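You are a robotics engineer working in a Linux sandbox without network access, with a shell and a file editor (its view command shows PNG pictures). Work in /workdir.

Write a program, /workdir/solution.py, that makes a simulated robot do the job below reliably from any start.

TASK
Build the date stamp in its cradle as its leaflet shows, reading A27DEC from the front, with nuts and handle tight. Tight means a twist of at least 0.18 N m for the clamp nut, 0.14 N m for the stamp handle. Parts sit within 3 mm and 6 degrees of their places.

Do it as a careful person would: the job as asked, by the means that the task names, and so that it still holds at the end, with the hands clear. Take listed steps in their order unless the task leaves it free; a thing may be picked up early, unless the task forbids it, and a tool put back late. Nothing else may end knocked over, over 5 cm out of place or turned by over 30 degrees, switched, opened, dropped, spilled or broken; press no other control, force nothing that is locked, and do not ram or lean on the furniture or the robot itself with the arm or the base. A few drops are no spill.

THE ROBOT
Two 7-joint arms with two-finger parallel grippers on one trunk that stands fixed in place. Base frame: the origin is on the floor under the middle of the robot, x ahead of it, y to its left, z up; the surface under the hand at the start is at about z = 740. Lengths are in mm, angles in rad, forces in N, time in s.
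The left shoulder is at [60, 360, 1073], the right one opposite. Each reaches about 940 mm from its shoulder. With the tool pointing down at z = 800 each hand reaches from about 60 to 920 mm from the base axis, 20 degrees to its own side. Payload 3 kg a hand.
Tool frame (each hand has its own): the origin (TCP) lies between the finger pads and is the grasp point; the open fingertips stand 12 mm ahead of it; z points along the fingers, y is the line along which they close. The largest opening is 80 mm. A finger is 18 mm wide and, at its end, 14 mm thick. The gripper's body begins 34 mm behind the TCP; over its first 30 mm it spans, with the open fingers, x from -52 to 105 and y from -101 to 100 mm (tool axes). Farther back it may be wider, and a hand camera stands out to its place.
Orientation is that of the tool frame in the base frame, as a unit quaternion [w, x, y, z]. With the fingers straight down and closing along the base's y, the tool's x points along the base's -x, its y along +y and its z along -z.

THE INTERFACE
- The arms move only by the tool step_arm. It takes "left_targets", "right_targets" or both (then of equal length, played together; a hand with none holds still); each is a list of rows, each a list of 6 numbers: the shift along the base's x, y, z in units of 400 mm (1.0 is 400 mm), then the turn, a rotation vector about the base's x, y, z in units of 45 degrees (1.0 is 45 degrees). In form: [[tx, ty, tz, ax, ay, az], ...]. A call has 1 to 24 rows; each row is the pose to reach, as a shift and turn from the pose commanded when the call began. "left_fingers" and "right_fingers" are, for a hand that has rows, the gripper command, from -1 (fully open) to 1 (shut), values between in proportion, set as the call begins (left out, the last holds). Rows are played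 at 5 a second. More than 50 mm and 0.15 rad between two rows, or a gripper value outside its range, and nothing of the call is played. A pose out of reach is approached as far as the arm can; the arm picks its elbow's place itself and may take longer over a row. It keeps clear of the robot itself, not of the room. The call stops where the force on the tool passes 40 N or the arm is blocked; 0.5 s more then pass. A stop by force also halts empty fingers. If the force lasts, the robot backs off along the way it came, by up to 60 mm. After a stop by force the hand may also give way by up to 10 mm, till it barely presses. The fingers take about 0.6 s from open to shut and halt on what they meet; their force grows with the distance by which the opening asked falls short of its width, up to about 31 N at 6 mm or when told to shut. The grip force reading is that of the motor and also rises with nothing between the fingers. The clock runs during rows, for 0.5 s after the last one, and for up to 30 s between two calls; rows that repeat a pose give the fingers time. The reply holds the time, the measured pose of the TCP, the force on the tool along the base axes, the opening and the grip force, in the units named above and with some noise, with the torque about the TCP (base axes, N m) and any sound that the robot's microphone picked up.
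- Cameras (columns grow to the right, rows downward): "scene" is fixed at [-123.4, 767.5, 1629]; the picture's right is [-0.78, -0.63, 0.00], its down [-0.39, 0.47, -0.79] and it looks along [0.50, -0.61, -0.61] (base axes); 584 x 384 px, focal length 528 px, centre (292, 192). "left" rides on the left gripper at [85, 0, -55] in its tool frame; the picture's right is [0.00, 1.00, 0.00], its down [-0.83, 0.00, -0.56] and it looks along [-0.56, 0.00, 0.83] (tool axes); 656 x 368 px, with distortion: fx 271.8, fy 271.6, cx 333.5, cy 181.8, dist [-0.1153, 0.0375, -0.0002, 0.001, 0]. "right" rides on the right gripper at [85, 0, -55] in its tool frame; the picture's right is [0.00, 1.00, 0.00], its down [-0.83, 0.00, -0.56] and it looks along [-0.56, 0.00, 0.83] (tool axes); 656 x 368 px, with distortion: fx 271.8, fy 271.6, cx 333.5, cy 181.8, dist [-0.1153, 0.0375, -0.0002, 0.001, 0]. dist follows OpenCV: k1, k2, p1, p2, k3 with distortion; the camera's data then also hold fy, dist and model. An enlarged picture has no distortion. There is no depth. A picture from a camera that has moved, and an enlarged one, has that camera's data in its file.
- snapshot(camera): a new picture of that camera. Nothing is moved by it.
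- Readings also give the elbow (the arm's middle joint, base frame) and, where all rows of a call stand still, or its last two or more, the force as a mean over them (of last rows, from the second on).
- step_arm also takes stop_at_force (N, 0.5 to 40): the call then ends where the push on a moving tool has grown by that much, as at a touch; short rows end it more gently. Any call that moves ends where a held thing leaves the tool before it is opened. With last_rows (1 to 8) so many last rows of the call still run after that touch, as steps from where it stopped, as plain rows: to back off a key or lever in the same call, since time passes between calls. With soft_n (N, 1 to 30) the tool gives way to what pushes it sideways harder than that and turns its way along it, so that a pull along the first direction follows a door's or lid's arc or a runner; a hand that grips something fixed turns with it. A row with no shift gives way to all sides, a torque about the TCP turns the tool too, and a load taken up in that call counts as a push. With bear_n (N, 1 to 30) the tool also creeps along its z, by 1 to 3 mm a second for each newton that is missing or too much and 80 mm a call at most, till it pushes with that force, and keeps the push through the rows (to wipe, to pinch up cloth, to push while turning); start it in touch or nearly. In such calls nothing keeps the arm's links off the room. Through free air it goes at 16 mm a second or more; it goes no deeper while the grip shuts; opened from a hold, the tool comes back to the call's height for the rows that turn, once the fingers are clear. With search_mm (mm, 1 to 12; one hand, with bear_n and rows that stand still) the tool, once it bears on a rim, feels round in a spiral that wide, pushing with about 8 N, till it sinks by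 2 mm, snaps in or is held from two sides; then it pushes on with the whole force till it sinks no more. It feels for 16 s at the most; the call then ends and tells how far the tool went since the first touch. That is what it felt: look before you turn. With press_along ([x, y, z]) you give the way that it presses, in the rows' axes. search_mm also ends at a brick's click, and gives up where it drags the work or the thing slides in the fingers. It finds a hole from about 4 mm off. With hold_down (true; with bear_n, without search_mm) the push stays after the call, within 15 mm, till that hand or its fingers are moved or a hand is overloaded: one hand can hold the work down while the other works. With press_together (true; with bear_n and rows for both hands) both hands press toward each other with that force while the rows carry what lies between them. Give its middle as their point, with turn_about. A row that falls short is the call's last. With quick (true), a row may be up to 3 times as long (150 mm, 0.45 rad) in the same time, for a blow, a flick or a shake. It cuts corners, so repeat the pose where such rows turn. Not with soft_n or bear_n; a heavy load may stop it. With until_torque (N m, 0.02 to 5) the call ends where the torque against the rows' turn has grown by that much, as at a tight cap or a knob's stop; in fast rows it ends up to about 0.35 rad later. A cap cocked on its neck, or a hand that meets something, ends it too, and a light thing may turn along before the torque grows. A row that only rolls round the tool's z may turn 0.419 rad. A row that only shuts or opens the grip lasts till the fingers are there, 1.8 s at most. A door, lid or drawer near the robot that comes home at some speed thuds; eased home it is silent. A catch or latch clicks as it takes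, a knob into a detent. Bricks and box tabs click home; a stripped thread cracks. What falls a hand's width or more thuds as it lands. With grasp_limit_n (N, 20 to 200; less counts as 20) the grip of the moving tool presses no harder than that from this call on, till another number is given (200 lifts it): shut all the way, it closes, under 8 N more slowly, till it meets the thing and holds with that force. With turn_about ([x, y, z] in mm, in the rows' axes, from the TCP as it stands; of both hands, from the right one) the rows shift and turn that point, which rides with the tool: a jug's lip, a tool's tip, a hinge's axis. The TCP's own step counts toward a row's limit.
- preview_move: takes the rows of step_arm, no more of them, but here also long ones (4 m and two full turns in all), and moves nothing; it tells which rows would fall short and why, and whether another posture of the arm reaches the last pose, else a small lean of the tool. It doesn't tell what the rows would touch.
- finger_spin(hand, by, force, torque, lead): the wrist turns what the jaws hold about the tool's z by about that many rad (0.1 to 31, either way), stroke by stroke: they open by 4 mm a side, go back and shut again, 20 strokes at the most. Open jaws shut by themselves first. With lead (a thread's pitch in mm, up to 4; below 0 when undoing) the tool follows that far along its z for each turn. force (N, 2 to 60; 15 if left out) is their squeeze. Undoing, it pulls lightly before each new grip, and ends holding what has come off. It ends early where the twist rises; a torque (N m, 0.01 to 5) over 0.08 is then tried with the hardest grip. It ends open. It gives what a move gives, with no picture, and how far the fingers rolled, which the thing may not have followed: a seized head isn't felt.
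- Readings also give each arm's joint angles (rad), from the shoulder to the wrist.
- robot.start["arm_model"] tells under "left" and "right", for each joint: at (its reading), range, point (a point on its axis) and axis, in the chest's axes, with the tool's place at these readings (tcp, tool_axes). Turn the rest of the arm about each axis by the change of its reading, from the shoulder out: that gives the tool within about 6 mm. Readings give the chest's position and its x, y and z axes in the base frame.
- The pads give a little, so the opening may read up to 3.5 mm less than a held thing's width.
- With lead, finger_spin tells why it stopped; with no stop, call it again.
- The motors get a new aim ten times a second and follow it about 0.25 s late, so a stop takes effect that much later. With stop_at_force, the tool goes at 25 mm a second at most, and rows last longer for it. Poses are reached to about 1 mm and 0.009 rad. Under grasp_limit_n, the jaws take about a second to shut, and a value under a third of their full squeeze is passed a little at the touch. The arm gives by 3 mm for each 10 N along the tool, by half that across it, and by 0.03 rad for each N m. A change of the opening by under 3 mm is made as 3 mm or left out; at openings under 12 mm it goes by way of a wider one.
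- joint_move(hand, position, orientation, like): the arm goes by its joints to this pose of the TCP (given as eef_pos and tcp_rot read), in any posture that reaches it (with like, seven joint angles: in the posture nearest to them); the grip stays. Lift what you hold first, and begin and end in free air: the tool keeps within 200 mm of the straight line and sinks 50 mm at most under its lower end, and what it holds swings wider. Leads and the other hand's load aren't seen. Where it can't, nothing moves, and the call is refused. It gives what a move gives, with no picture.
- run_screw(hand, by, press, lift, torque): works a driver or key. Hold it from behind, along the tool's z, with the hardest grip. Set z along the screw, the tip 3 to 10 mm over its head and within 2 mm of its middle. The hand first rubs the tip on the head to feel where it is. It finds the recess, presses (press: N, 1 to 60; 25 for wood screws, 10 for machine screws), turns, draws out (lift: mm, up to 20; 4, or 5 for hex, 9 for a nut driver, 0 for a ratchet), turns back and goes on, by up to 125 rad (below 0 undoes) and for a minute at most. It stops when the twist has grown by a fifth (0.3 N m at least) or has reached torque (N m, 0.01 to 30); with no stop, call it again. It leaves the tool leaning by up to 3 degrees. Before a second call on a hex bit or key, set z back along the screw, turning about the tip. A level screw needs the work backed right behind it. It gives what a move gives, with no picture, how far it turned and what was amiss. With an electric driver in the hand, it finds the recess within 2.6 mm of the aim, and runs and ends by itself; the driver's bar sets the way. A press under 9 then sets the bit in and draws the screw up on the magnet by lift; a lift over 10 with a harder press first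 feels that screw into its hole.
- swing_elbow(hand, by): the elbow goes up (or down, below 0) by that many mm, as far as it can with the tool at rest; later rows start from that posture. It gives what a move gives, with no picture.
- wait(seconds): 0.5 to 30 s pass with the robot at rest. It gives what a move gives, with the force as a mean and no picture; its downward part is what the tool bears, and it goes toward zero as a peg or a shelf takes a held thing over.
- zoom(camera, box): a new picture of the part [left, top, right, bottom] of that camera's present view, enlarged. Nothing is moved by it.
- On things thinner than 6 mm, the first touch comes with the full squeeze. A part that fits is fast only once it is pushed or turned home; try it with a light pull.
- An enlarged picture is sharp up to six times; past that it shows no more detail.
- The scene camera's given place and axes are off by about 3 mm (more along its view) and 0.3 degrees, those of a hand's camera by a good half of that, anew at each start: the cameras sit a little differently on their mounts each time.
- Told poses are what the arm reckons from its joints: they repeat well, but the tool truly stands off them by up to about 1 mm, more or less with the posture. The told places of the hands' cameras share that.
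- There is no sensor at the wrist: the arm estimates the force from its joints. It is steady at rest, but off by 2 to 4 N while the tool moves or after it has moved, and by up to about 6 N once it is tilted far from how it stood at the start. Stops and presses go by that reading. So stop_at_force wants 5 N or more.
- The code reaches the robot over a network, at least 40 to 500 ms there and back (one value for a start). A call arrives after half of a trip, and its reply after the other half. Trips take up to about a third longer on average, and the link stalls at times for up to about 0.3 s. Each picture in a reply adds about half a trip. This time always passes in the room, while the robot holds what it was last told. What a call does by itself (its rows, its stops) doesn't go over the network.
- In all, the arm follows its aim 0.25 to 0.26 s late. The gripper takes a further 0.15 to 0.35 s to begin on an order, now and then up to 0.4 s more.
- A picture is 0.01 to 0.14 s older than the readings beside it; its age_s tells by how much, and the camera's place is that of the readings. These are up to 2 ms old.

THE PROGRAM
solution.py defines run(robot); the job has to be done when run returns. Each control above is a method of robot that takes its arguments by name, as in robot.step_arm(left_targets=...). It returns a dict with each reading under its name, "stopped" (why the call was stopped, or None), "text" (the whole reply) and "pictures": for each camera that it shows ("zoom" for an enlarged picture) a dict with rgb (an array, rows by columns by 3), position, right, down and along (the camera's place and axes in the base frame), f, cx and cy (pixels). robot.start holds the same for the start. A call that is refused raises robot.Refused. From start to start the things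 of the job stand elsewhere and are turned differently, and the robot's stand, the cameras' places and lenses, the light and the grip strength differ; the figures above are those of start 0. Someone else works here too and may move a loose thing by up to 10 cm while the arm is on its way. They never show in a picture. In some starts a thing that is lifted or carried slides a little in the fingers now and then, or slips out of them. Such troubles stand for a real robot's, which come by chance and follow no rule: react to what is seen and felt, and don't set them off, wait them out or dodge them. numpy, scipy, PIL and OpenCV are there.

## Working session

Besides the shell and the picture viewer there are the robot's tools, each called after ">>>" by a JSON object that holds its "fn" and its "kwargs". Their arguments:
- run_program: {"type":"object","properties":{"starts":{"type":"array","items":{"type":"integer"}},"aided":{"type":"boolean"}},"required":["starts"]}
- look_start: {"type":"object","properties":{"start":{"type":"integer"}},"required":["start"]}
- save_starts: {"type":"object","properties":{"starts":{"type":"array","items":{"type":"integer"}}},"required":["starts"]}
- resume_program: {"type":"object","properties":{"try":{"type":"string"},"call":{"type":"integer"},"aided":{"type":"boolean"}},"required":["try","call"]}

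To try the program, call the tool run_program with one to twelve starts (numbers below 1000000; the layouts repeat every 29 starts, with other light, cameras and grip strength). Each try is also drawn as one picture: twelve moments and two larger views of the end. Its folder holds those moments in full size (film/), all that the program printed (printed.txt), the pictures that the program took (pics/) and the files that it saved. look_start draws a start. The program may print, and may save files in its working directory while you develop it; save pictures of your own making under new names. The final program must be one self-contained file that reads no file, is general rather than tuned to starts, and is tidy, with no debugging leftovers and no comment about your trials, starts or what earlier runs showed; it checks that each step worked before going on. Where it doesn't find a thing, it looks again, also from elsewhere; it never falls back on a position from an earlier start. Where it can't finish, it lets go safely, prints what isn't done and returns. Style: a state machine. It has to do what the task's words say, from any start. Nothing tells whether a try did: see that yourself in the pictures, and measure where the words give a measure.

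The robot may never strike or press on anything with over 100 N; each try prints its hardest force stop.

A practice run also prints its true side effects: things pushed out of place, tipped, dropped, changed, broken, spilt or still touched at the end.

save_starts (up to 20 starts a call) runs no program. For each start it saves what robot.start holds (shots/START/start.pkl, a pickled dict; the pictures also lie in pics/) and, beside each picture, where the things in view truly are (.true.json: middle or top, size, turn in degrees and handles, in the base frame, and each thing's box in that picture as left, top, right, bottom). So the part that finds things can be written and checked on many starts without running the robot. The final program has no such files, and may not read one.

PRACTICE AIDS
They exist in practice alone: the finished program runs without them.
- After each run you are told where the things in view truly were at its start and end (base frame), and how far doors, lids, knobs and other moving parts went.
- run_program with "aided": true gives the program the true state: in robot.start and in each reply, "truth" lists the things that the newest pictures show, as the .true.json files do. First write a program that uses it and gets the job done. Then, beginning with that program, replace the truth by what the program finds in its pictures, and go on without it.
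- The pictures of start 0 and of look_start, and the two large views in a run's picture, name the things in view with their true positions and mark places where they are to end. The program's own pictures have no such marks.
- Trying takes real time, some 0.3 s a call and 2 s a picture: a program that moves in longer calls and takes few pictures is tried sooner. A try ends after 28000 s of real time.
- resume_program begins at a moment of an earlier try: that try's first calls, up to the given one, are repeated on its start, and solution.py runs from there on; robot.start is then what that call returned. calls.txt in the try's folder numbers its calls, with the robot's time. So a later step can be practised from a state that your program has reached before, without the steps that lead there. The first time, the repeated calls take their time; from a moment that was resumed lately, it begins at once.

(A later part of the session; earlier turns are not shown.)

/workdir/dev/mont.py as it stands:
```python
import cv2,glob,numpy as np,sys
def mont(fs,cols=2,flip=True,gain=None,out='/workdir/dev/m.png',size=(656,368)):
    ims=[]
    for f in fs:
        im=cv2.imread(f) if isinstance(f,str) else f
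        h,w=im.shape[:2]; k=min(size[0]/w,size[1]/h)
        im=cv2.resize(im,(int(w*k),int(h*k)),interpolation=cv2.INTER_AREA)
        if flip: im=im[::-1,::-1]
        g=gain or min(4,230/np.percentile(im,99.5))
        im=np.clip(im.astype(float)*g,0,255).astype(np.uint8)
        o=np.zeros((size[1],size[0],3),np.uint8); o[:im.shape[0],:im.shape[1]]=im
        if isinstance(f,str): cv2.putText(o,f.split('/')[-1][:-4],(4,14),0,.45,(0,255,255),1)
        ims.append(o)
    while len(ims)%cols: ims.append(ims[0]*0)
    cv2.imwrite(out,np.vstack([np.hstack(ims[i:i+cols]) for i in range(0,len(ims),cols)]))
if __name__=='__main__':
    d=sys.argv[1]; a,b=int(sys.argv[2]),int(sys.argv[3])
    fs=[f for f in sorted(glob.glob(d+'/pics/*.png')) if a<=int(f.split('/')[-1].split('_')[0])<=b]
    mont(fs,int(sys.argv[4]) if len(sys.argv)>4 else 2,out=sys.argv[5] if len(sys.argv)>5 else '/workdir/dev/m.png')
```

```bash
cd /workdir && wc -l src/* && cat src/g_job.py
```

```text
  181 src/a_geometry.py
  140 src/b_models.py
  252 src/c_fitting.py
  153 src/d_arm.py
  271 src/e_world.py
  250 src/f_planning.py
  487 src/g_job.py
 1734 total
# ---------------------------------------------------------------------------
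# The job
# ---------------------------------------------------------------------------

HOVER = 55.0          # height from which a part is seen last before it is taken
TOUCH_N = 8
MOST_TRIES = 16       # for one step of the leaflet
NEARLY_HOME = 1.7     # height under which a nut or the handle counts as run down


class State(enum.Enum):
    PREPARE = enum.auto()
    SURVEY = enum.auto()
    CHOOSE = enum.auto()
    SEARCH = enum.auto()
    INSPECT = enum.auto()
    PICK = enum.auto()
    CARRY = enum.auto()
    SET_DOWN = enum.auto()
    FIT = enum.auto()
    VERIFY = enum.auto()
    GAUGE = enum.auto()
    SPIN = enum.auto()
    RECOVER = enum.auto()
    REVIEW = enum.auto()
    GIVE_UP = enum.auto()
    FINISH = enum.auto()


class Setback(Exception):
    """Something was seen or felt that was not as it should be."""


def expect(condition, otherwise):
    if not condition:
        raise Setback(otherwise)


class Seat:
    """Where a part belongs on its base, and the height over that at which the two first meet."""

    def __init__(self, name, kind, base=None, offset=(0, 0, 0), entry=0, glyph=None, pitch=0, twist=0):
        self.name, self.kind, self.glyph = name, kind, glyph
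        self.base, self.offset, self.entry = base, shift(offset), entry
        self.pitch, self.twist = pitch, twist
        self.part = None

    @property
    def pose(self):
        return (self.base.part or self.base).pose @ self.offset


class Step:
    def __init__(self, verb, seat):
        self.verb, self.seat = verb, seat
        self.done, self.tries = False, 0


def leaflet_steps(cradle):
    """The leaflet's steps. Both nuts are run down before either is tight, or the cover tips."""
    frame = Seat('type frame', FRAME_KIND, cradle, (0, 0, POCKET_Z), 10)
    types = [Seat(f'type {glyph}', TYPE_KINDS[GLYPHS[glyph][0]], frame,
                  ((slot - 2.5) * SLOT_PITCH, 0, TYPE_Z), FRAME_HEIGHT - TYPE_Z, glyph)
             for slot, glyph in enumerate(TEXT)]
    cover = Seat('clear cover', COVER_KIND, frame, (0, 0, COVER_Z), FRAME_STUD_TOP - COVER_Z)
    top = COVER_Z + COVER_THICKNESS
    nuts = [Seat(f'{side} clamp nut', NUT_KIND, frame, (x, 0, top), FRAME_STUD_TOP - top,
                 pitch=1.25, twist=0.18) for side, x in (('right', STUD_X), ('left', -STUD_X))]
    handle = Seat('stamp handle', HANDLE_KIND, cover, (0, 0, COVER_THICKNESS),
                  COVER_STUD_TOP - COVER_THICKNESS, pitch=1.0, twist=0.14)
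    return [*(Step('fit', seat) for seat in (frame, *types, cover)),
            *(Step(verb, nut) for nut in nuts for verb in ('fit', 'run down')),
            *(Step('tighten', nuts[k]) for k in (1, 0, 1)),
            *(Step(verb, handle) for verb in ('fit', 'run down', 'tighten'))]


class Job:
    """The state machine: each state is the method of its name, which returns the next state."""

    def __init__(self, robot):
        self.robot = robot
        self.arms = [Arm(robot, side) for side in ('left', 'right')]
        self.world = World()
        self.planner = Planner(self.world, self.arms)
        self.cradle = Seat('cradle', CRADLE_KIND)
        self.steps = leaflet_steps(self.cradle)
        self.seats = [step.seat for step in self.steps if step.verb == 'fit']
        self.step = self.steps[0]
        self.arm = self.arms[0]   # the one at work; the other waits at its home
        self.part = None          # the part in work
        self.grip = None          # how the arm has that part, while it does
        self.route = None         # the carry that is under way
        self.lost_at = None       # where a part went missing
        self.cleared = []         # parts that were moved out of the way
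        self.eyes = []            # where the camera has looked from during this step
        self.surveys = 0
        self.tight = False        # whether the last spin ended on the twist asked for

    def run(self):
        state = State.PREPARE
        while state:
            try:
                state = getattr(self, state.name.lower())()
            except (Setback, self.robot.Refused) as setback:
                print(f'{self.step.verb} the {self.step.seat.name}: {setback}')
                self.step.tries += 1
                self.planner.whim += 0.1
                state = {State.GIVE_UP: State.FINISH, State.FINISH: None}.get(
                    state, State.RECOVER if self.step.tries < MOST_TRIES else State.GIVE_UP)
        undone = [f'{step.verb} the {step.seat.name}' for step in self.steps if not step.done]
        print(f'Not done: {", ".join(dict.fromkeys(undone))}.' if undone else 'The stamp is built.')

    # ----- moving and looking

    def move(self, *waypoints, **options):
        stopped = self.arm.move(*waypoints, **options)
        expect(not stopped, stopped)

    def feel_to(self, tool):
        """Go slowly to a pose or a touch; returns the height of the tool over that pose."""
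        self.arm.move(tool, step=4, stop_at_force=TOUCH_N)
        return self.arm.tool[2, 3] - tool[2, 3]

    def travel(self, target, opening=None):
        """Go to a pose, high enough to pass over everything on the way."""
        points = hand_points(max(self.arm.opening, opening or 0))
        if self.grip:
            points = np.vstack([points, apply(inverse(self.grip.pose), self.part.shape.points)])
        way = np.array([self.arm.tool, *self.arm.path([target], step=15)])
        swept = apply_each(way, points)
        relief = Relief(self.world, self.grip and self.part)
        from_walls = relief.from_walls(swept).min(1)
        if from_walls.min() < min(*from_walls[[0, -1]], 10) - 5:
            tight = way[from_walls.argmin()]
            inward = shift(-45 * Y * np.sign(tight[1, 3]))
            for stage in (inward @ self.arm.tool, inward @ target):
                self.travel(stage, opening)
        room = np.minimum(relief.headroom(swept, 18), swept[..., 2].min(1) - TABLE_Z - 40)
        level = (way[:, 2, 3] - room).max() + 12
        if level > self.arm.tool[2, 3] + 2:
            self.move(raised(self.arm.tool, level - self.arm.tool[2, 3]), step=25)
        over = raised(target, max(level - target[2, 3], 0))
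        self.move(over, target, step=30 if self.grip else 40, opening=opening)

    def use(self, arm):
        if arm is not self.arm:
            self.travel(self.arm.home)
            self.arm = arm

    def go_and_look(self, spot, distance):
        """Bring a camera over a spot from a fresh side, and take in what lies round it."""
        choice = self.planner.viewpoint(spot, distance, self.arm, self.eyes)
        expect(choice, 'no camera can be brought to see it')
        self.use(choice[0])
        self.travel(choice[1], WIDEST)
        wide = self.arm.look_around()
        self.eyes.append(wide.eye)
        self.world.study([wide])
        return wide

    def view_of(self, thing, margin=8):
        return self.world.among(self.arm.look_at(thing.surroundings(margin)), thing)

    def find_work(self):
        """Measure where the stamp stands for this camera, and move all of its parts along."""
        anchor = self.seats[0].part or self.cradle.part
        pose, score = fit(anchor.shape, anchor.pose, [self.view_of(anchor)],
                          freedom((1.2, 1.2, 1.2), (0, 0, 0.6)))
        expect(score > 0.3, f'the {anchor.kind.name} is not seen in its place')
        correction = pose @ inverse(anchor.pose)
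        for seat in (self.cradle, *self.seats):
            if seat.part:
                seat.part.pose = correction @ seat.part.pose

    def is_holding(self):
        return bool(self.grip) and -4 < self.arm.opening - self.grip.width < 2

    def measure_grip(self):
        """See how the part sits in the fingers; returns how far its corners have moved there."""
        expect(self.is_holding(), 'the part has slipped out of the fingers')
        part, tool = self.part, self.arm.tool
        part.pose = tool @ inverse(self.grip.pose)
        before, view = part.corners, self.view_of(part, 12)
        fits = [fit(part.shape, part.pose, [view], freedom(shifts, turns, tool))
                for shifts, turns in (((1, 0.4, 1), (0.3, 1, 0.5)), ((5, 0.5, 5), (1, 8, 2)))]
        part.pose, score = fits[fits[1][1] > fits[0][1] + 0.04]
        expect(score > 0.3, 'the part is not seen clearly in the fingers')
        self.grip = self.grip._replace(pose=inverse(part.pose) @ tool)
        return norm(part.corners - before, axis=1).max()

    def let_go(self):
        self.part.pose = self.arm.tool @ inverse(self.grip.pose)
        self.arm.set_fingers(self.grip.width + 2 * FINGER_GAP)
        self.grip = None
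        self.move(raised(self.arm.tool, HOVER), step=15)

    def candidate(self):
        """The loose part that suits the present step; a type whose character is unread may."""
        seat = self.step.seat
        parts = [part for part in self.world.all_of(seat.kind)
                 if not part.fixed and part.glyph in (seat.glyph, None)]
        return min(parts, default=None, key=lambda part: (
            part.glyph != seat.glyph, part is not self.part, norm(part.centre - seat.pose[:3, 3])))

    def in_the_way(self):
        """A part that lies on the cradle, or that the growing stamp would put out of reach."""
        later = [Thing(seat.kind, seat.pose) for seat in self.seats[:-1]]
        for part in self.world.things:
            if (part.kind.name in HOLDS and not part.fixed and part not in self.cleared
                    and part is not self.candidate() and part.glyph in (*TEXT, None)):
                points = abs(apply(inverse(self.cradle.part.pose) @ part.pose, part.shape.points))
                distance = (points[:, :2] - CRADLE.corners.max(0)[:2]).max(1).min()
                if distance < 0 or (distance < 110 and not self.seats[0].part
                                    and self.planner.hemmed_in(part, later)):
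                    return part
        return None

    def goal(self):
        """Where the part in work is to go; None if it is only to be stood up or moved aside."""
        seat = self.step.seat
        wanted = self.part is self.candidate() and self.part.glyph == seat.glyph
        return seat.pose if wanted else None

    def reopen(self, seat):
        """Take note that a part is not in its seat after all."""
        self.lost_at = seat.part.centre
        self.world.things.remove(seat.part)
        seat.part = None
        for step in self.steps:
            step.done &= step.seat is not seat

    def check_seat(self, seat, play=0.0):
        """Measure a part on its seat, up to some play over it; returns its height there."""
        part = seat.part
        view = self.view_of(part)
        free = freedom((0.8, 0.8, 1.5), (0.8, 0.4, 1), part.pose)
        starts = [part.pose]
        if seat.pitch:
            free = freedom((0.8, 0.8, 2), (0.6, 0.6, 8))
            starts = [part.pose, part.pose @ turn(Z * 15 * DEG)]
        pose, score = max((fit(part.shape, start, [view], free) for start in starts),
                          key=lambda found: found[1])
        miss = step_between(seat.pose, pose)
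        askew = norm(miss[3:]) if not seat.pitch else np.arccos(min(pose[2, 2], 1))
        if score < 0.3 or norm(miss[:2]) > 2.2 or not -2.5 < miss[2] < 2.5 + play or askew > 5 * DEG:
            self.reopen(seat)
            raise Setback(f'the {seat.name} does not sit as it should')
        part.pose = seat.pose if seat.glyph else pose
        return miss[2]

    # ----- the states

    def prepare(self):
        for self.arm in self.arms:
            self.move(self.arm.home, opening=WIDEST)
            if not self.arm.calibrate():
                self.move(shift(200, -60 * self.arm.sign, 0) @ self.arm.home)
                self.arm.calibrate()
                self.move(self.arm.home)
        return State.SURVEY

    def survey(self):
        """Look over the whole table from above, each time from other places."""
        if self.world.table is not None:
            self.travel(self.arm.home)
        views, aside = [], (0, 60, 30)[self.surveys % 3]
        self.surveys += 1
        for self.arm in self.arms:
            own = []
            for x, y, tilt in ((490, 360, 21), (620, 360, 5), (620, 120, 5), (490, 120, 21)):
                eye = (x - aside / 2, self.arm.sign * (y - aside), 1140)
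                tool = tool_pose(eye, 0, Y * (tilt - aside / 12) * DEG) @ shift(-MOUNT[:3, 3])
                self.move(tool, opening=WIDEST)
                own.append(self.arm.zoom(WIDE_FRAME))
            self.move(self.arm.home)
            self.arm.table_tint = table_tint(own)
            views += [view.sort_colours(self.arm.table_tint) for view in own]
        if self.world.table is None:
            self.world.map_table(views)
        self.world.study(views)
        if not self.cradle.part:
            expect(self.world.all_of(CRADLE_KIND), 'the cradle is not seen')
            cradle, = self.world.all_of(CRADLE_KIND)
            if cradle.pose[0, 1] < 0:
                cradle.pose = cradle.pose @ turn(Z * np.pi)
            self.go_and_look(cradle.centre, 230)
            cradle.pose, score = fit(CRADLE, cradle.pose, [self.view_of(cradle)],
                                     freedom((2.5, 2.5, 1.5), (0, 0, 1)))
            expect(score > 0.3, 'the cradle is not seen clearly')
            self.cradle.part = cradle
        return State.CHOOSE

    def choose(self):
        """Take up the first step that isn't done, and the part that has to be moved for it."""
        step = next((step for step in self.steps if not step.done), None)
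        if step is None:
            return State.REVIEW
        if step is not self.step:
            self.step, self.eyes, self.tight, self.planner.whim = step, [], False, 0.0
        step.tries += 0.5
        if step.tries > MOST_TRIES:
            return State.GIVE_UP
        if self.lost_at is not None:
            return State.SEARCH
        if step.verb != 'fit':
            return State.GAUGE
        self.part = self.in_the_way() or self.candidate()
        if self.part is None:
            step.tries += 3
            return State.SURVEY
        return State.INSPECT

    def search(self):
        """Look round the place where a part went missing, from up to three sides."""
        spot, self.lost_at = np.r_[self.lost_at[:2], TABLE_Z + 10], None
        known = len(self.world.things)
        for distance in (270, 320, 320):
            self.go_and_look(spot, distance)
            if len(self.world.things) > known:
                break
        return State.CHOOSE

    def inspect(self):
        """See from nearby how the part lies, and plan how to move it."""
        part = self.part
        wide = self.go_and_look(part.centre, 160 + 0.6 * part.kind.radius)
        if part not in self.world.things:
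            if len(self.world.all_of(part.kind)) < part.kind.count:
                self.lost_at = part.centre
            return State.CHOOSE
        if not self.world.locate(part, wide, self.arm.look_at(part.surroundings(14))):
            self.world.things.remove(part)
            self.lost_at = part.centre
            return State.CHOOSE
        if part is not (self.in_the_way() or self.candidate()):
            return State.CHOOSE
        expect(part.glyph or part.kind.name != 'type' or part.pose[2, 2] < 0.9,
               'its character cannot be read from here')
        self.route = self.planner.carry(part, self.goal())
        expect(self.route, f'the {part.kind.name} cannot be taken as it lies')
        part.pose = self.route.start
        return State.PICK

    def pick(self):
        part, grip = self.part, self.route.grip
        self.use(self.route.arm)
        self.travel(raised(part.pose @ grip.pose, HOVER), grip.width + 2 * FINGER_GAP)
        tips = (2, 0.6) if part.kind is COVER_KIND else (0, 0)
        pose, score = fit(part.shape, part.pose, [self.view_of(part)],
                          np.vstack([freedom((1.3, 1.3, 1.2), (0, 0, 0.5 + 30 / part.kind.radius)),
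                                     freedom((0, 0, 0), (*tips, 0), part.pose)]))
        expect(score > 0.65 * part.score and norm(step_between(part.pose, pose)[:3]) < 4,
               f'the {part.kind.name} is not as it was last seen')
        part.pose = pose
        grasp = pose @ grip.pose
        back = shift(16 * unit(Z - grasp[2, 1] * grasp[:3, 1])) @ grasp
        expect(self.feel_to(back) < 2.5 and self.feel_to(grasp) < 2.5, 'the fingers met something')
        self.arm.set_fingers(0)
        self.grip = grip
        expect(self.is_holding(), 'the fingers did not close on the part as they should')
        self.move(raised(self.arm.tool, 40), step=10)
        self.measure_grip()
        return State.CARRY

    def carry(self):
        """Bring the part over its seat or a stopover, as suits the way that it is held."""
        self.route = self.planner.carry(self.part, self.goal(), (self.arm, self.grip))
        expect(self.route, 'there is no place to bring it as it is held')
        gap = self.step.seat.entry + 14 if self.route.final else 25
        self.travel(raised(self.route.end @ self.grip.pose, gap))
        if self.measure_grip() > 1.5:
            self.step.tries += 0.5
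            expect(self.step.tries < MOST_TRIES, 'the part keeps sliding in the fingers')
            return State.CARRY
        return State.FIT if self.route.final else State.SET_DOWN

    def set_down(self):
        height = self.feel_to(raised(self.route.end @ self.grip.pose, -2)) - 2
        expect(height < 4, 'the part met something before the table')
        self.let_go()
        self.part.settle(self.part.centre + Z)
        self.cleared.append(self.part)
        return State.CHOOSE

    def fit(self):
        """Lower the part onto its seat, feeling round for the way in if it catches."""
        seat, arm = self.step.seat, self.arm
        way_round = inverse(seat.pose) @ self.route.end
        self.find_work()
        home = seat.pose @ way_round @ self.grip.pose
        self.feel_to(raised(home, seat.entry + 3))
        lands = seat.entry - 1 if seat.pitch else 0
        height = self.feel_to(raised(home, lands - 5)) - 5
        if height > 2.5 and self.is_holding():
            arm.play([arm.tool] * 3, bear_n=TOUCH_N, search_mm=3, press_along=[0, 0, -1])
            height = arm.tool[2, 3] - home[2, 3] - lands
        expect(self.is_holding(), 'the part has slipped out of the fingers')
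        expect(abs(height) < 2.5, 'it did not go home')
        if not seat.pitch:
            self.let_go()
        seat.part, self.part.fixed = self.part, True
        self.part.pose = raised(seat.pose, lands)
        return State.SPIN if seat.pitch else State.VERIFY

    def verify(self):
        self.find_work()
        self.check_seat(self.step.seat)
        self.step.done = True
        return State.CHOOSE

    def gauge(self):
        """See how far down its stud a nut or the handle is, and take hold again if need be."""
        step, seat = self.step, self.step.seat
        self.part = seat.part
        grip = axial_grip(seat.kind)
        tool = tool_pose(apply(self.part.pose, grip.pose[:3, 3]))
        self.use(min(self.arms, key=lambda arm: arm.strain(tool) + 0.3 * (arm is not self.arm)))
        self.travel(raised(tool, 45), grip.width + 2 * FINGER_GAP)
        self.find_work()
        height = self.check_seat(seat, seat.entry)
        expect(height < NEARLY_HOME or not self.tight, 'it is tight before it is down')
        step.done = {'fit': True, 'run down': height < NEARLY_HOME, 'tighten': self.tight}[step.verb]
        if step.done:
            return State.CHOOSE
        tool = tool_pose(apply(self.part.pose, grip.pose[:3, 3]))
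        expect(self.feel_to(raised(tool, 16)) < 2.5 and self.feel_to(tool) < 2.5,
               'the fingers met something')
        step.tries += 1
        return State.SPIN if step.tries < MOST_TRIES else State.GIVE_UP

    def spin(self):
        seat, arm = self.step.seat, self.arm
        height = self.part.pose[2, 3] - seat.pose[2, 3]
        turns = (height - NEARLY_HOME + 0.5) / seat.pitch
        options = {}
        if self.step.verb == 'tighten':
            turns, options = 3, {'torque': 1.7 * seat.twist}
        before, self.grip = arm.tool[2, 3], None
        reply = arm.read(self.robot.finger_spin(hand=arm.side, by=float(np.clip(2 * np.pi * turns, 1, 31)),
                                                lead=seat.pitch, **options))
        self.part.pose = raised(self.part.pose, arm.tool[2, 3] - before)
        why = reply['stopped'] or ''
        slipped_at = re.search(r'about ([\d.]+) N m', why)
        self.tight = bool(options) and ('torque asked for' in why or bool(
            slipped_at and float(slipped_at.group(1)) > 1.4 * seat.twist))
        return State.GAUGE

    def recover(self):
        """Get the hand clear, and go on from what it still holds."""
        if not self.cradle.part:
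            return State.SURVEY
        if self.grip and not self.is_holding():
            self.lost_at = self.arm.tool[:3, 3]
            self.world.things.remove(self.part)
            self.arm.set_fingers(max(self.arm.opening, self.grip.width) + 2 * FINGER_GAP)
            self.grip = None
        self.travel(self.arm.tool)
        if self.step.verb == 'fit' and self.step.seat.part:
            return State.GAUGE if self.step.seat.pitch else State.VERIFY
        return State.CARRY if self.grip else State.CHOOSE

    def review(self):
        """Check every part of the finished stamp once more."""
        self.eyes = []
        self.go_and_look(self.seats[0].part.centre + 20 * Z, 220)
        self.find_work()
        for seat in self.seats:
            self.check_seat(seat)
        return State.FINISH

    def give_up(self):
        if self.is_holding():
            route = self.planner.carry(self.part, None, (self.arm, self.grip))
            if route:
                self.travel(raised(route.end @ self.grip.pose, 25))
            self.feel_to(raised(self.arm.tool, TABLE_Z - self.arm.tool[2, 3]))
            self.let_go()
        self.grip = None
        return State.FINISH

    def finish(self):
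        if self.world.table is not None:
            self.travel(self.arm.home)


def run(robot):
    Job(robot).run()
```

```bash
cd /workdir && cat dev/dbg.py dev/env.py dev/ed.py dev/build.py
```

```text
import pickle,time as _t,traceback as _tb
np.set_printoptions(suppress=True,precision=2,linewidth=200)
_K=np.array([1,1,1,57.3,57.3,57.3]); _F=open('trace.txt','w'); _N=[0]; _CL=[0]; _J=[None]; _TR={}
def _log(*a): print(*a,file=_F,flush=True)
def _desc(T): return np.r_[T[:3,3],heading(T[:3,0])/DEG,np.arccos(np.clip(T[2,2],-1,1))/DEG].round(1)
def _wrap(cls,name,after=None,before=None):
    f=getattr(cls,name)
    def g(self,*a,**k):
        b=before(self,*a,**k) if before else None
        r=f(self,*a,**k)
        if after: after(self,r,b,*a,**k)
        return r
    setattr(cls,name,g)
def _read(self,r,b,reply):
    _CL[0]=reply.get('clock',0)
    ex=[l for l in reply.get('text','').split('\n') if l and not l.startswith(('left','right','chest','clock')) and 'stop_at_force' not in l and 'push on the tool' not in l]
    if ex and _CL[0]>0: _log('      R',' | '.join(ex)[:260],'open',self.opening)
_wrap(Arm,'read',_read)
def _zoom(self,frame):
    r=self.robot.zoom(camera=self.side, box=[int(v) for v in frame]); picture=r['pictures']['zoom']; j=_J[0]
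    _N[0]+=1
    pickle.dump(dict(side=self.side,c=picture,tool=self.tool,mount=self.mount,opening=self.opening,tint=self.table_tint,truth=r.get('truth'),table=j and j.world.table,
        things=j and [(KINDS.index(t.kind),t.pose,t.glyph,t.fixed,t is j.part) for t in j.world.things]),open('v%03d.pkl'%_N[0],'wb'))
    return View(picture, self.tool @ self.mount, fingers_at(self.tool, self.opening))
Arm.zoom=_zoom
_fit=fit; _Q=[0]
def fit(shape,pose,views,free):
    p,s=_fit(shape,pose,views,free)
    if not _Q[0]: _log('    v%d'%_N[0],next((k.name for k in KINDS if k.shape is shape),'?'),step_between(pose,p)*_K,round(s,2))
    return p,s
def _q(self,*a,**k): _Q[0]+=1; return list(self.things)
def _study(self,r,b,*a):
    _Q[0]-=1
    for t in b:
        if t not in self.things: _log('    v%d gone'%_N[0],t.kind.name,t.glyph,_desc(t.pose))
    for t in self.things:
        if t not in b: _log('    v%d new'%_N[0],t.kind.name,t.glyph,_desc(t.pose),round(t.score,2))
_wrap(World,'study',_study,_q)
def _loc(self,r,b,t,*a): _Q[0]-=1; _log('    v%d locate'%_N[0],r,t.kind.name,t.glyph,_desc(t.pose),round(t.score,2))
_wrap(World,'locate',_loc,_q)
_wrap(Planner,'carry',lambda s,c,b,*a,**k:_log('    plan',c and (c.arm.side,c.grip.width,'lean',round(norm(tilt_of(c.grip.pose))/DEG,1),str(c.grip.pose[:3,3]),'tilts',[round(norm(tilt_of(p@c.grip.pose))/DEG) for p in(c.start,c.end)],str(_desc(c.end)),bool(c.final)),'%.0fs'%(_t.process_time()-b)),lambda *a,**k:_t.process_time())
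_wrap(Job,'feel_to',lambda s,r,b,T:_log('    feel',step_between(T,s.arm.tool)*_K))
_wrap(Job,'check_seat',lambda s,r,b,seat,*a:_log('    seat',seat.name,round(r,2),step_between(seat.pose,seat.part.pose)[:2]))
def _state(name):
    f=getattr(Job,name)
    def g(self):
        _J[0]=self
        if name!='choose': _log('%.0f'%_CL[0],name.upper(),self.step.verb,self.step.seat.name,self.arm.side,self.step.tries)
        try: return f(self)
        except Setback as e: _log('  !!',e,'open',self.arm.opening,_desc(self.arm.tool)); raise
        except Exception: _log(_tb.format_exc()); raise
    setattr(Job,name,g)
for _s in State: _state(_s.name.lower())
import glob,pickle,sys,time
sys.path.insert(0,'/workdir/dev')
from mont import mont
for _f in sorted(glob.glob('/workdir/src/*.py')): exec(compile(open(_f).read(),_f,'exec'))
np.set_printoptions(suppress=True,precision=2,linewidth=170)
from scipy.optimize import least_squares
def draw(view,items,up=2,crop=False):
    im=cv2.resize(view.rgb[...,::-1],None,fx=up,fy=up,interpolation=cv2.INTER_CUBIC)
    im=np.clip(im*min(3,230/np.percentile(im,99.5)),0,255).astype(np.uint8); al=[]
    for shape,pose in items:
        o=Outline(shape,pose,view,3000)
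        for u in (view.project(apply(pose,o.points))+.5)*up-.5:
            al.append(u); x,y=np.rint(u).astype(int); im[y:y+(2 if up>1 else 1),x:x+(2 if up>1 else 1)]=(255,0,255)
    if crop and al:
        lo=np.maximum(np.min(al,0)-30,0).astype(int); hi=(np.max(al,0)+30).astype(int); im=im[lo[1]:hi[1],lo[0]:hi[0]]
    return im
def told_tool(r,h):
    q=r[h+'_tcp_rot']; T=shift(r[h+'_eef_pos']); T[:3,:3]=Rotation.from_quat([*q[1:],q[0]]).as_matrix(); return T
def ortho(view,T,w,h,res):
    a,b=np.meshgrid((np.arange(w)-(w-1)/2)*res,-(np.arange(h)-(h-1)/2)*res)
    return sample(view.rgb,view.project(apply(T,np.dstack([a,b,0*a]))),cv2.BORDER_CONSTANT)[...,::-1].copy()
def pts(shape,corners,idx):
    s=shape.samples[idx]; a=corners[s[:,0].astype(int)]; b=corners[s[:,1].astype(int)]
    return a+(b-a)*s[:,4:]
def corners_of(m): return np.vstack([p for p,_ in m[0]]+list(m[1]))
def measure(make,par,fixed,poses,views,free,reaches=(6,4,3,2,2),spacing=1.5,sig=1.):
    """fit shape parameters, each view with its own small pose change"""
    par=dict(par); names=[k for k in par if k not in fixed]; par0=dict(par); nf=len(free); x=np.zeros(len(names)+nf*len(views))
    def un(x):
        p=dict(par0); p.update({k:par0[k]+x[i] for i,k in enumerate(names)})
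        return p,[moved(T,x[len(names)+nf*i:][:nf]@free) for i,T in enumerate(poses)]
    for reach in reaches:
        par,P=un(x); sh=Shape(*make(**par),spacing=spacing)
        M=[]
        for T,v in zip(P,views):
            o=Outline(sh,T,v,1500); M.append((o,*o.match(T,reach)))
        def res(x):
            p,P=un(x); c=corners_of(make(**p)); r=[]
            for T,(o,uv,ac,w) in zip(P,M):
                e=((o.view.project(apply(T,pts(sh,c,o.index)))-uv)*ac).sum(1); s=.35*reach
                r.append(w*np.sign(e)*s*np.sqrt(np.log1p((e/s)**2)))
            return np.r_[np.concatenate(r),x[:len(names)]/sig,x[len(names):]*2]
        s=least_squares(res,x,method='lm',max_nfev=8*(len(x)+1),diff_step=None); x=s.x
    par,P=un(x); sh=Shape(*make(**par),spacing=spacing)
    sd=np.sqrt(np.diag(np.linalg.inv(s.jac.T@s.jac)))
    print(' '.join('%s=%.2f(%.2f)'%(k,par[k],sd[i]) for i,k in enumerate(names)))
    print('support',np.array([support(sh,T,[v]) for T,v in zip(P,views)]))
    return sh,P,par
SV=[1,3,5,7,8,10,16,17,18,21,22,26]
def load(s): return pickle.load(open(f'/workdir/runs/007_start{s}/sv.pkl','rb'))
GL={'letter a':'A','letter b':'B','letter c':'C','letter d':'D','letter e':'E','figure two':'2','figure three':'3','figure four':'4','figure seven':'7'}
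K=np.array([1,1,1,57.3,57.3,57.3])
def desc(T): return np.r_[T[:3,3],heading(T[:3,0])/DEG,turn_between(turn(Z*heading(T[:3,0])),T)[:2]/DEG]
def V(e,mount=None): return View(e['c'],e['tool']@(e['mount'] if mount is None else mount),fingers_at(e['tool'],e['opening']))
def measure2(make,par,fixed,groups,free,reaches=(8,6,4,3,2,2),spacing=1.,sig=1.,jit=.12):
    """groups: (pose, views); views of a group share the pose up to a small jitter"""
    names=[k for k in par if k not in fixed]; par0=dict(par); nf=len(free); views=[v for _,vs in groups for v in vs]; gi=[i for i,(_,vs) in enumerate(groups) for v in vs]
    n0=len(names); n1=n0+nf*len(groups); x=np.zeros(n1+3*len(views))
    def un(x):
        p=dict(par0); p.update({k:par0[k]+x[i] for i,k in enumerate(names)})
        return p,[shift(x[n1+3*j:][:3]*jit)@moved(groups[g][0],x[n0+nf*g:][:nf]@free) for j,g in enumerate(gi)]
    for reach in reaches:
        par,P=un(x); sh=Shape(*make(**par),spacing=spacing); M=[]
        for T,v in zip(P,views):
            o=Outline(sh,T,v,1500); M.append((o,*o.match(T,reach)))
        def res(x):
            p,P=un(x); c=corners_of(make(**p)); r=[]
            for T,(o,uv,ac,w) in zip(P,M):
                e=((o.view.project(apply(T,pts(sh,c,o.index)))-uv)*ac).sum(1); s=.35*reach
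                r.append(.4*w*np.sign(e)*s*np.sqrt(np.log1p((e/s)**2)))
            return np.r_[np.concatenate(r),x[:n0]/sig,x[n0:]]
        s=least_squares(res,x,method='trf',max_nfev=8); x=s.x
    par,P=un(x); sh=Shape(*make(**par),spacing=spacing)
    sd=np.sqrt(np.diag(np.linalg.inv(s.jac.T@s.jac)))
    print(' '.join('%s=%.2f(%.2f)'%(k,par[k],sd[i]) for i,k in enumerate(names)))
    print('support',np.array([support(sh,T,[v]) for T,v in zip(P,views)]),'jitter',np.abs(x[n1:]).max()*jit)
    return sh,P,par
def geo0(tag):
    cal=pickle.load(open('/workdir/dev/cal0.pkl','rb'))
    return cal,[e for e in pickle.load(open('/workdir/runs/006_start0/geo.pkl','rb')) if e['tag']==tag]
def camera_pose(picture):
    u, _, vt = np.linalg.svd(np.c_[picture['right'], picture['down'], picture['along']])
    pose = shift(picture['position'])
    pose[:3, :3] = u @ vt
    return pose


def sub(f,a,b):
    import glob
    f=glob.glob('/workdir/src/'+f+'*')[0] if len(f)==1 else f
    s=open(f).read(); assert s.count(a)==1,(f,a,s.count(a)); open(f,'w').write(s.replace(a,b))
import glob,sys
# usage: build.py [upto-letter] [extra files...]
args=sys.argv[1:]
upto=args.pop(0) if args and len(args[0])==1 else 'z'
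fs=[f for f in sorted(glob.glob('/workdir/src/*.py')) if f.split('/')[-1][0]<=upto]+args
open('/workdir/solution.py','w').write('\n\n\n'.join(open(f).read().strip('\n') for f in fs)+'\n')
```

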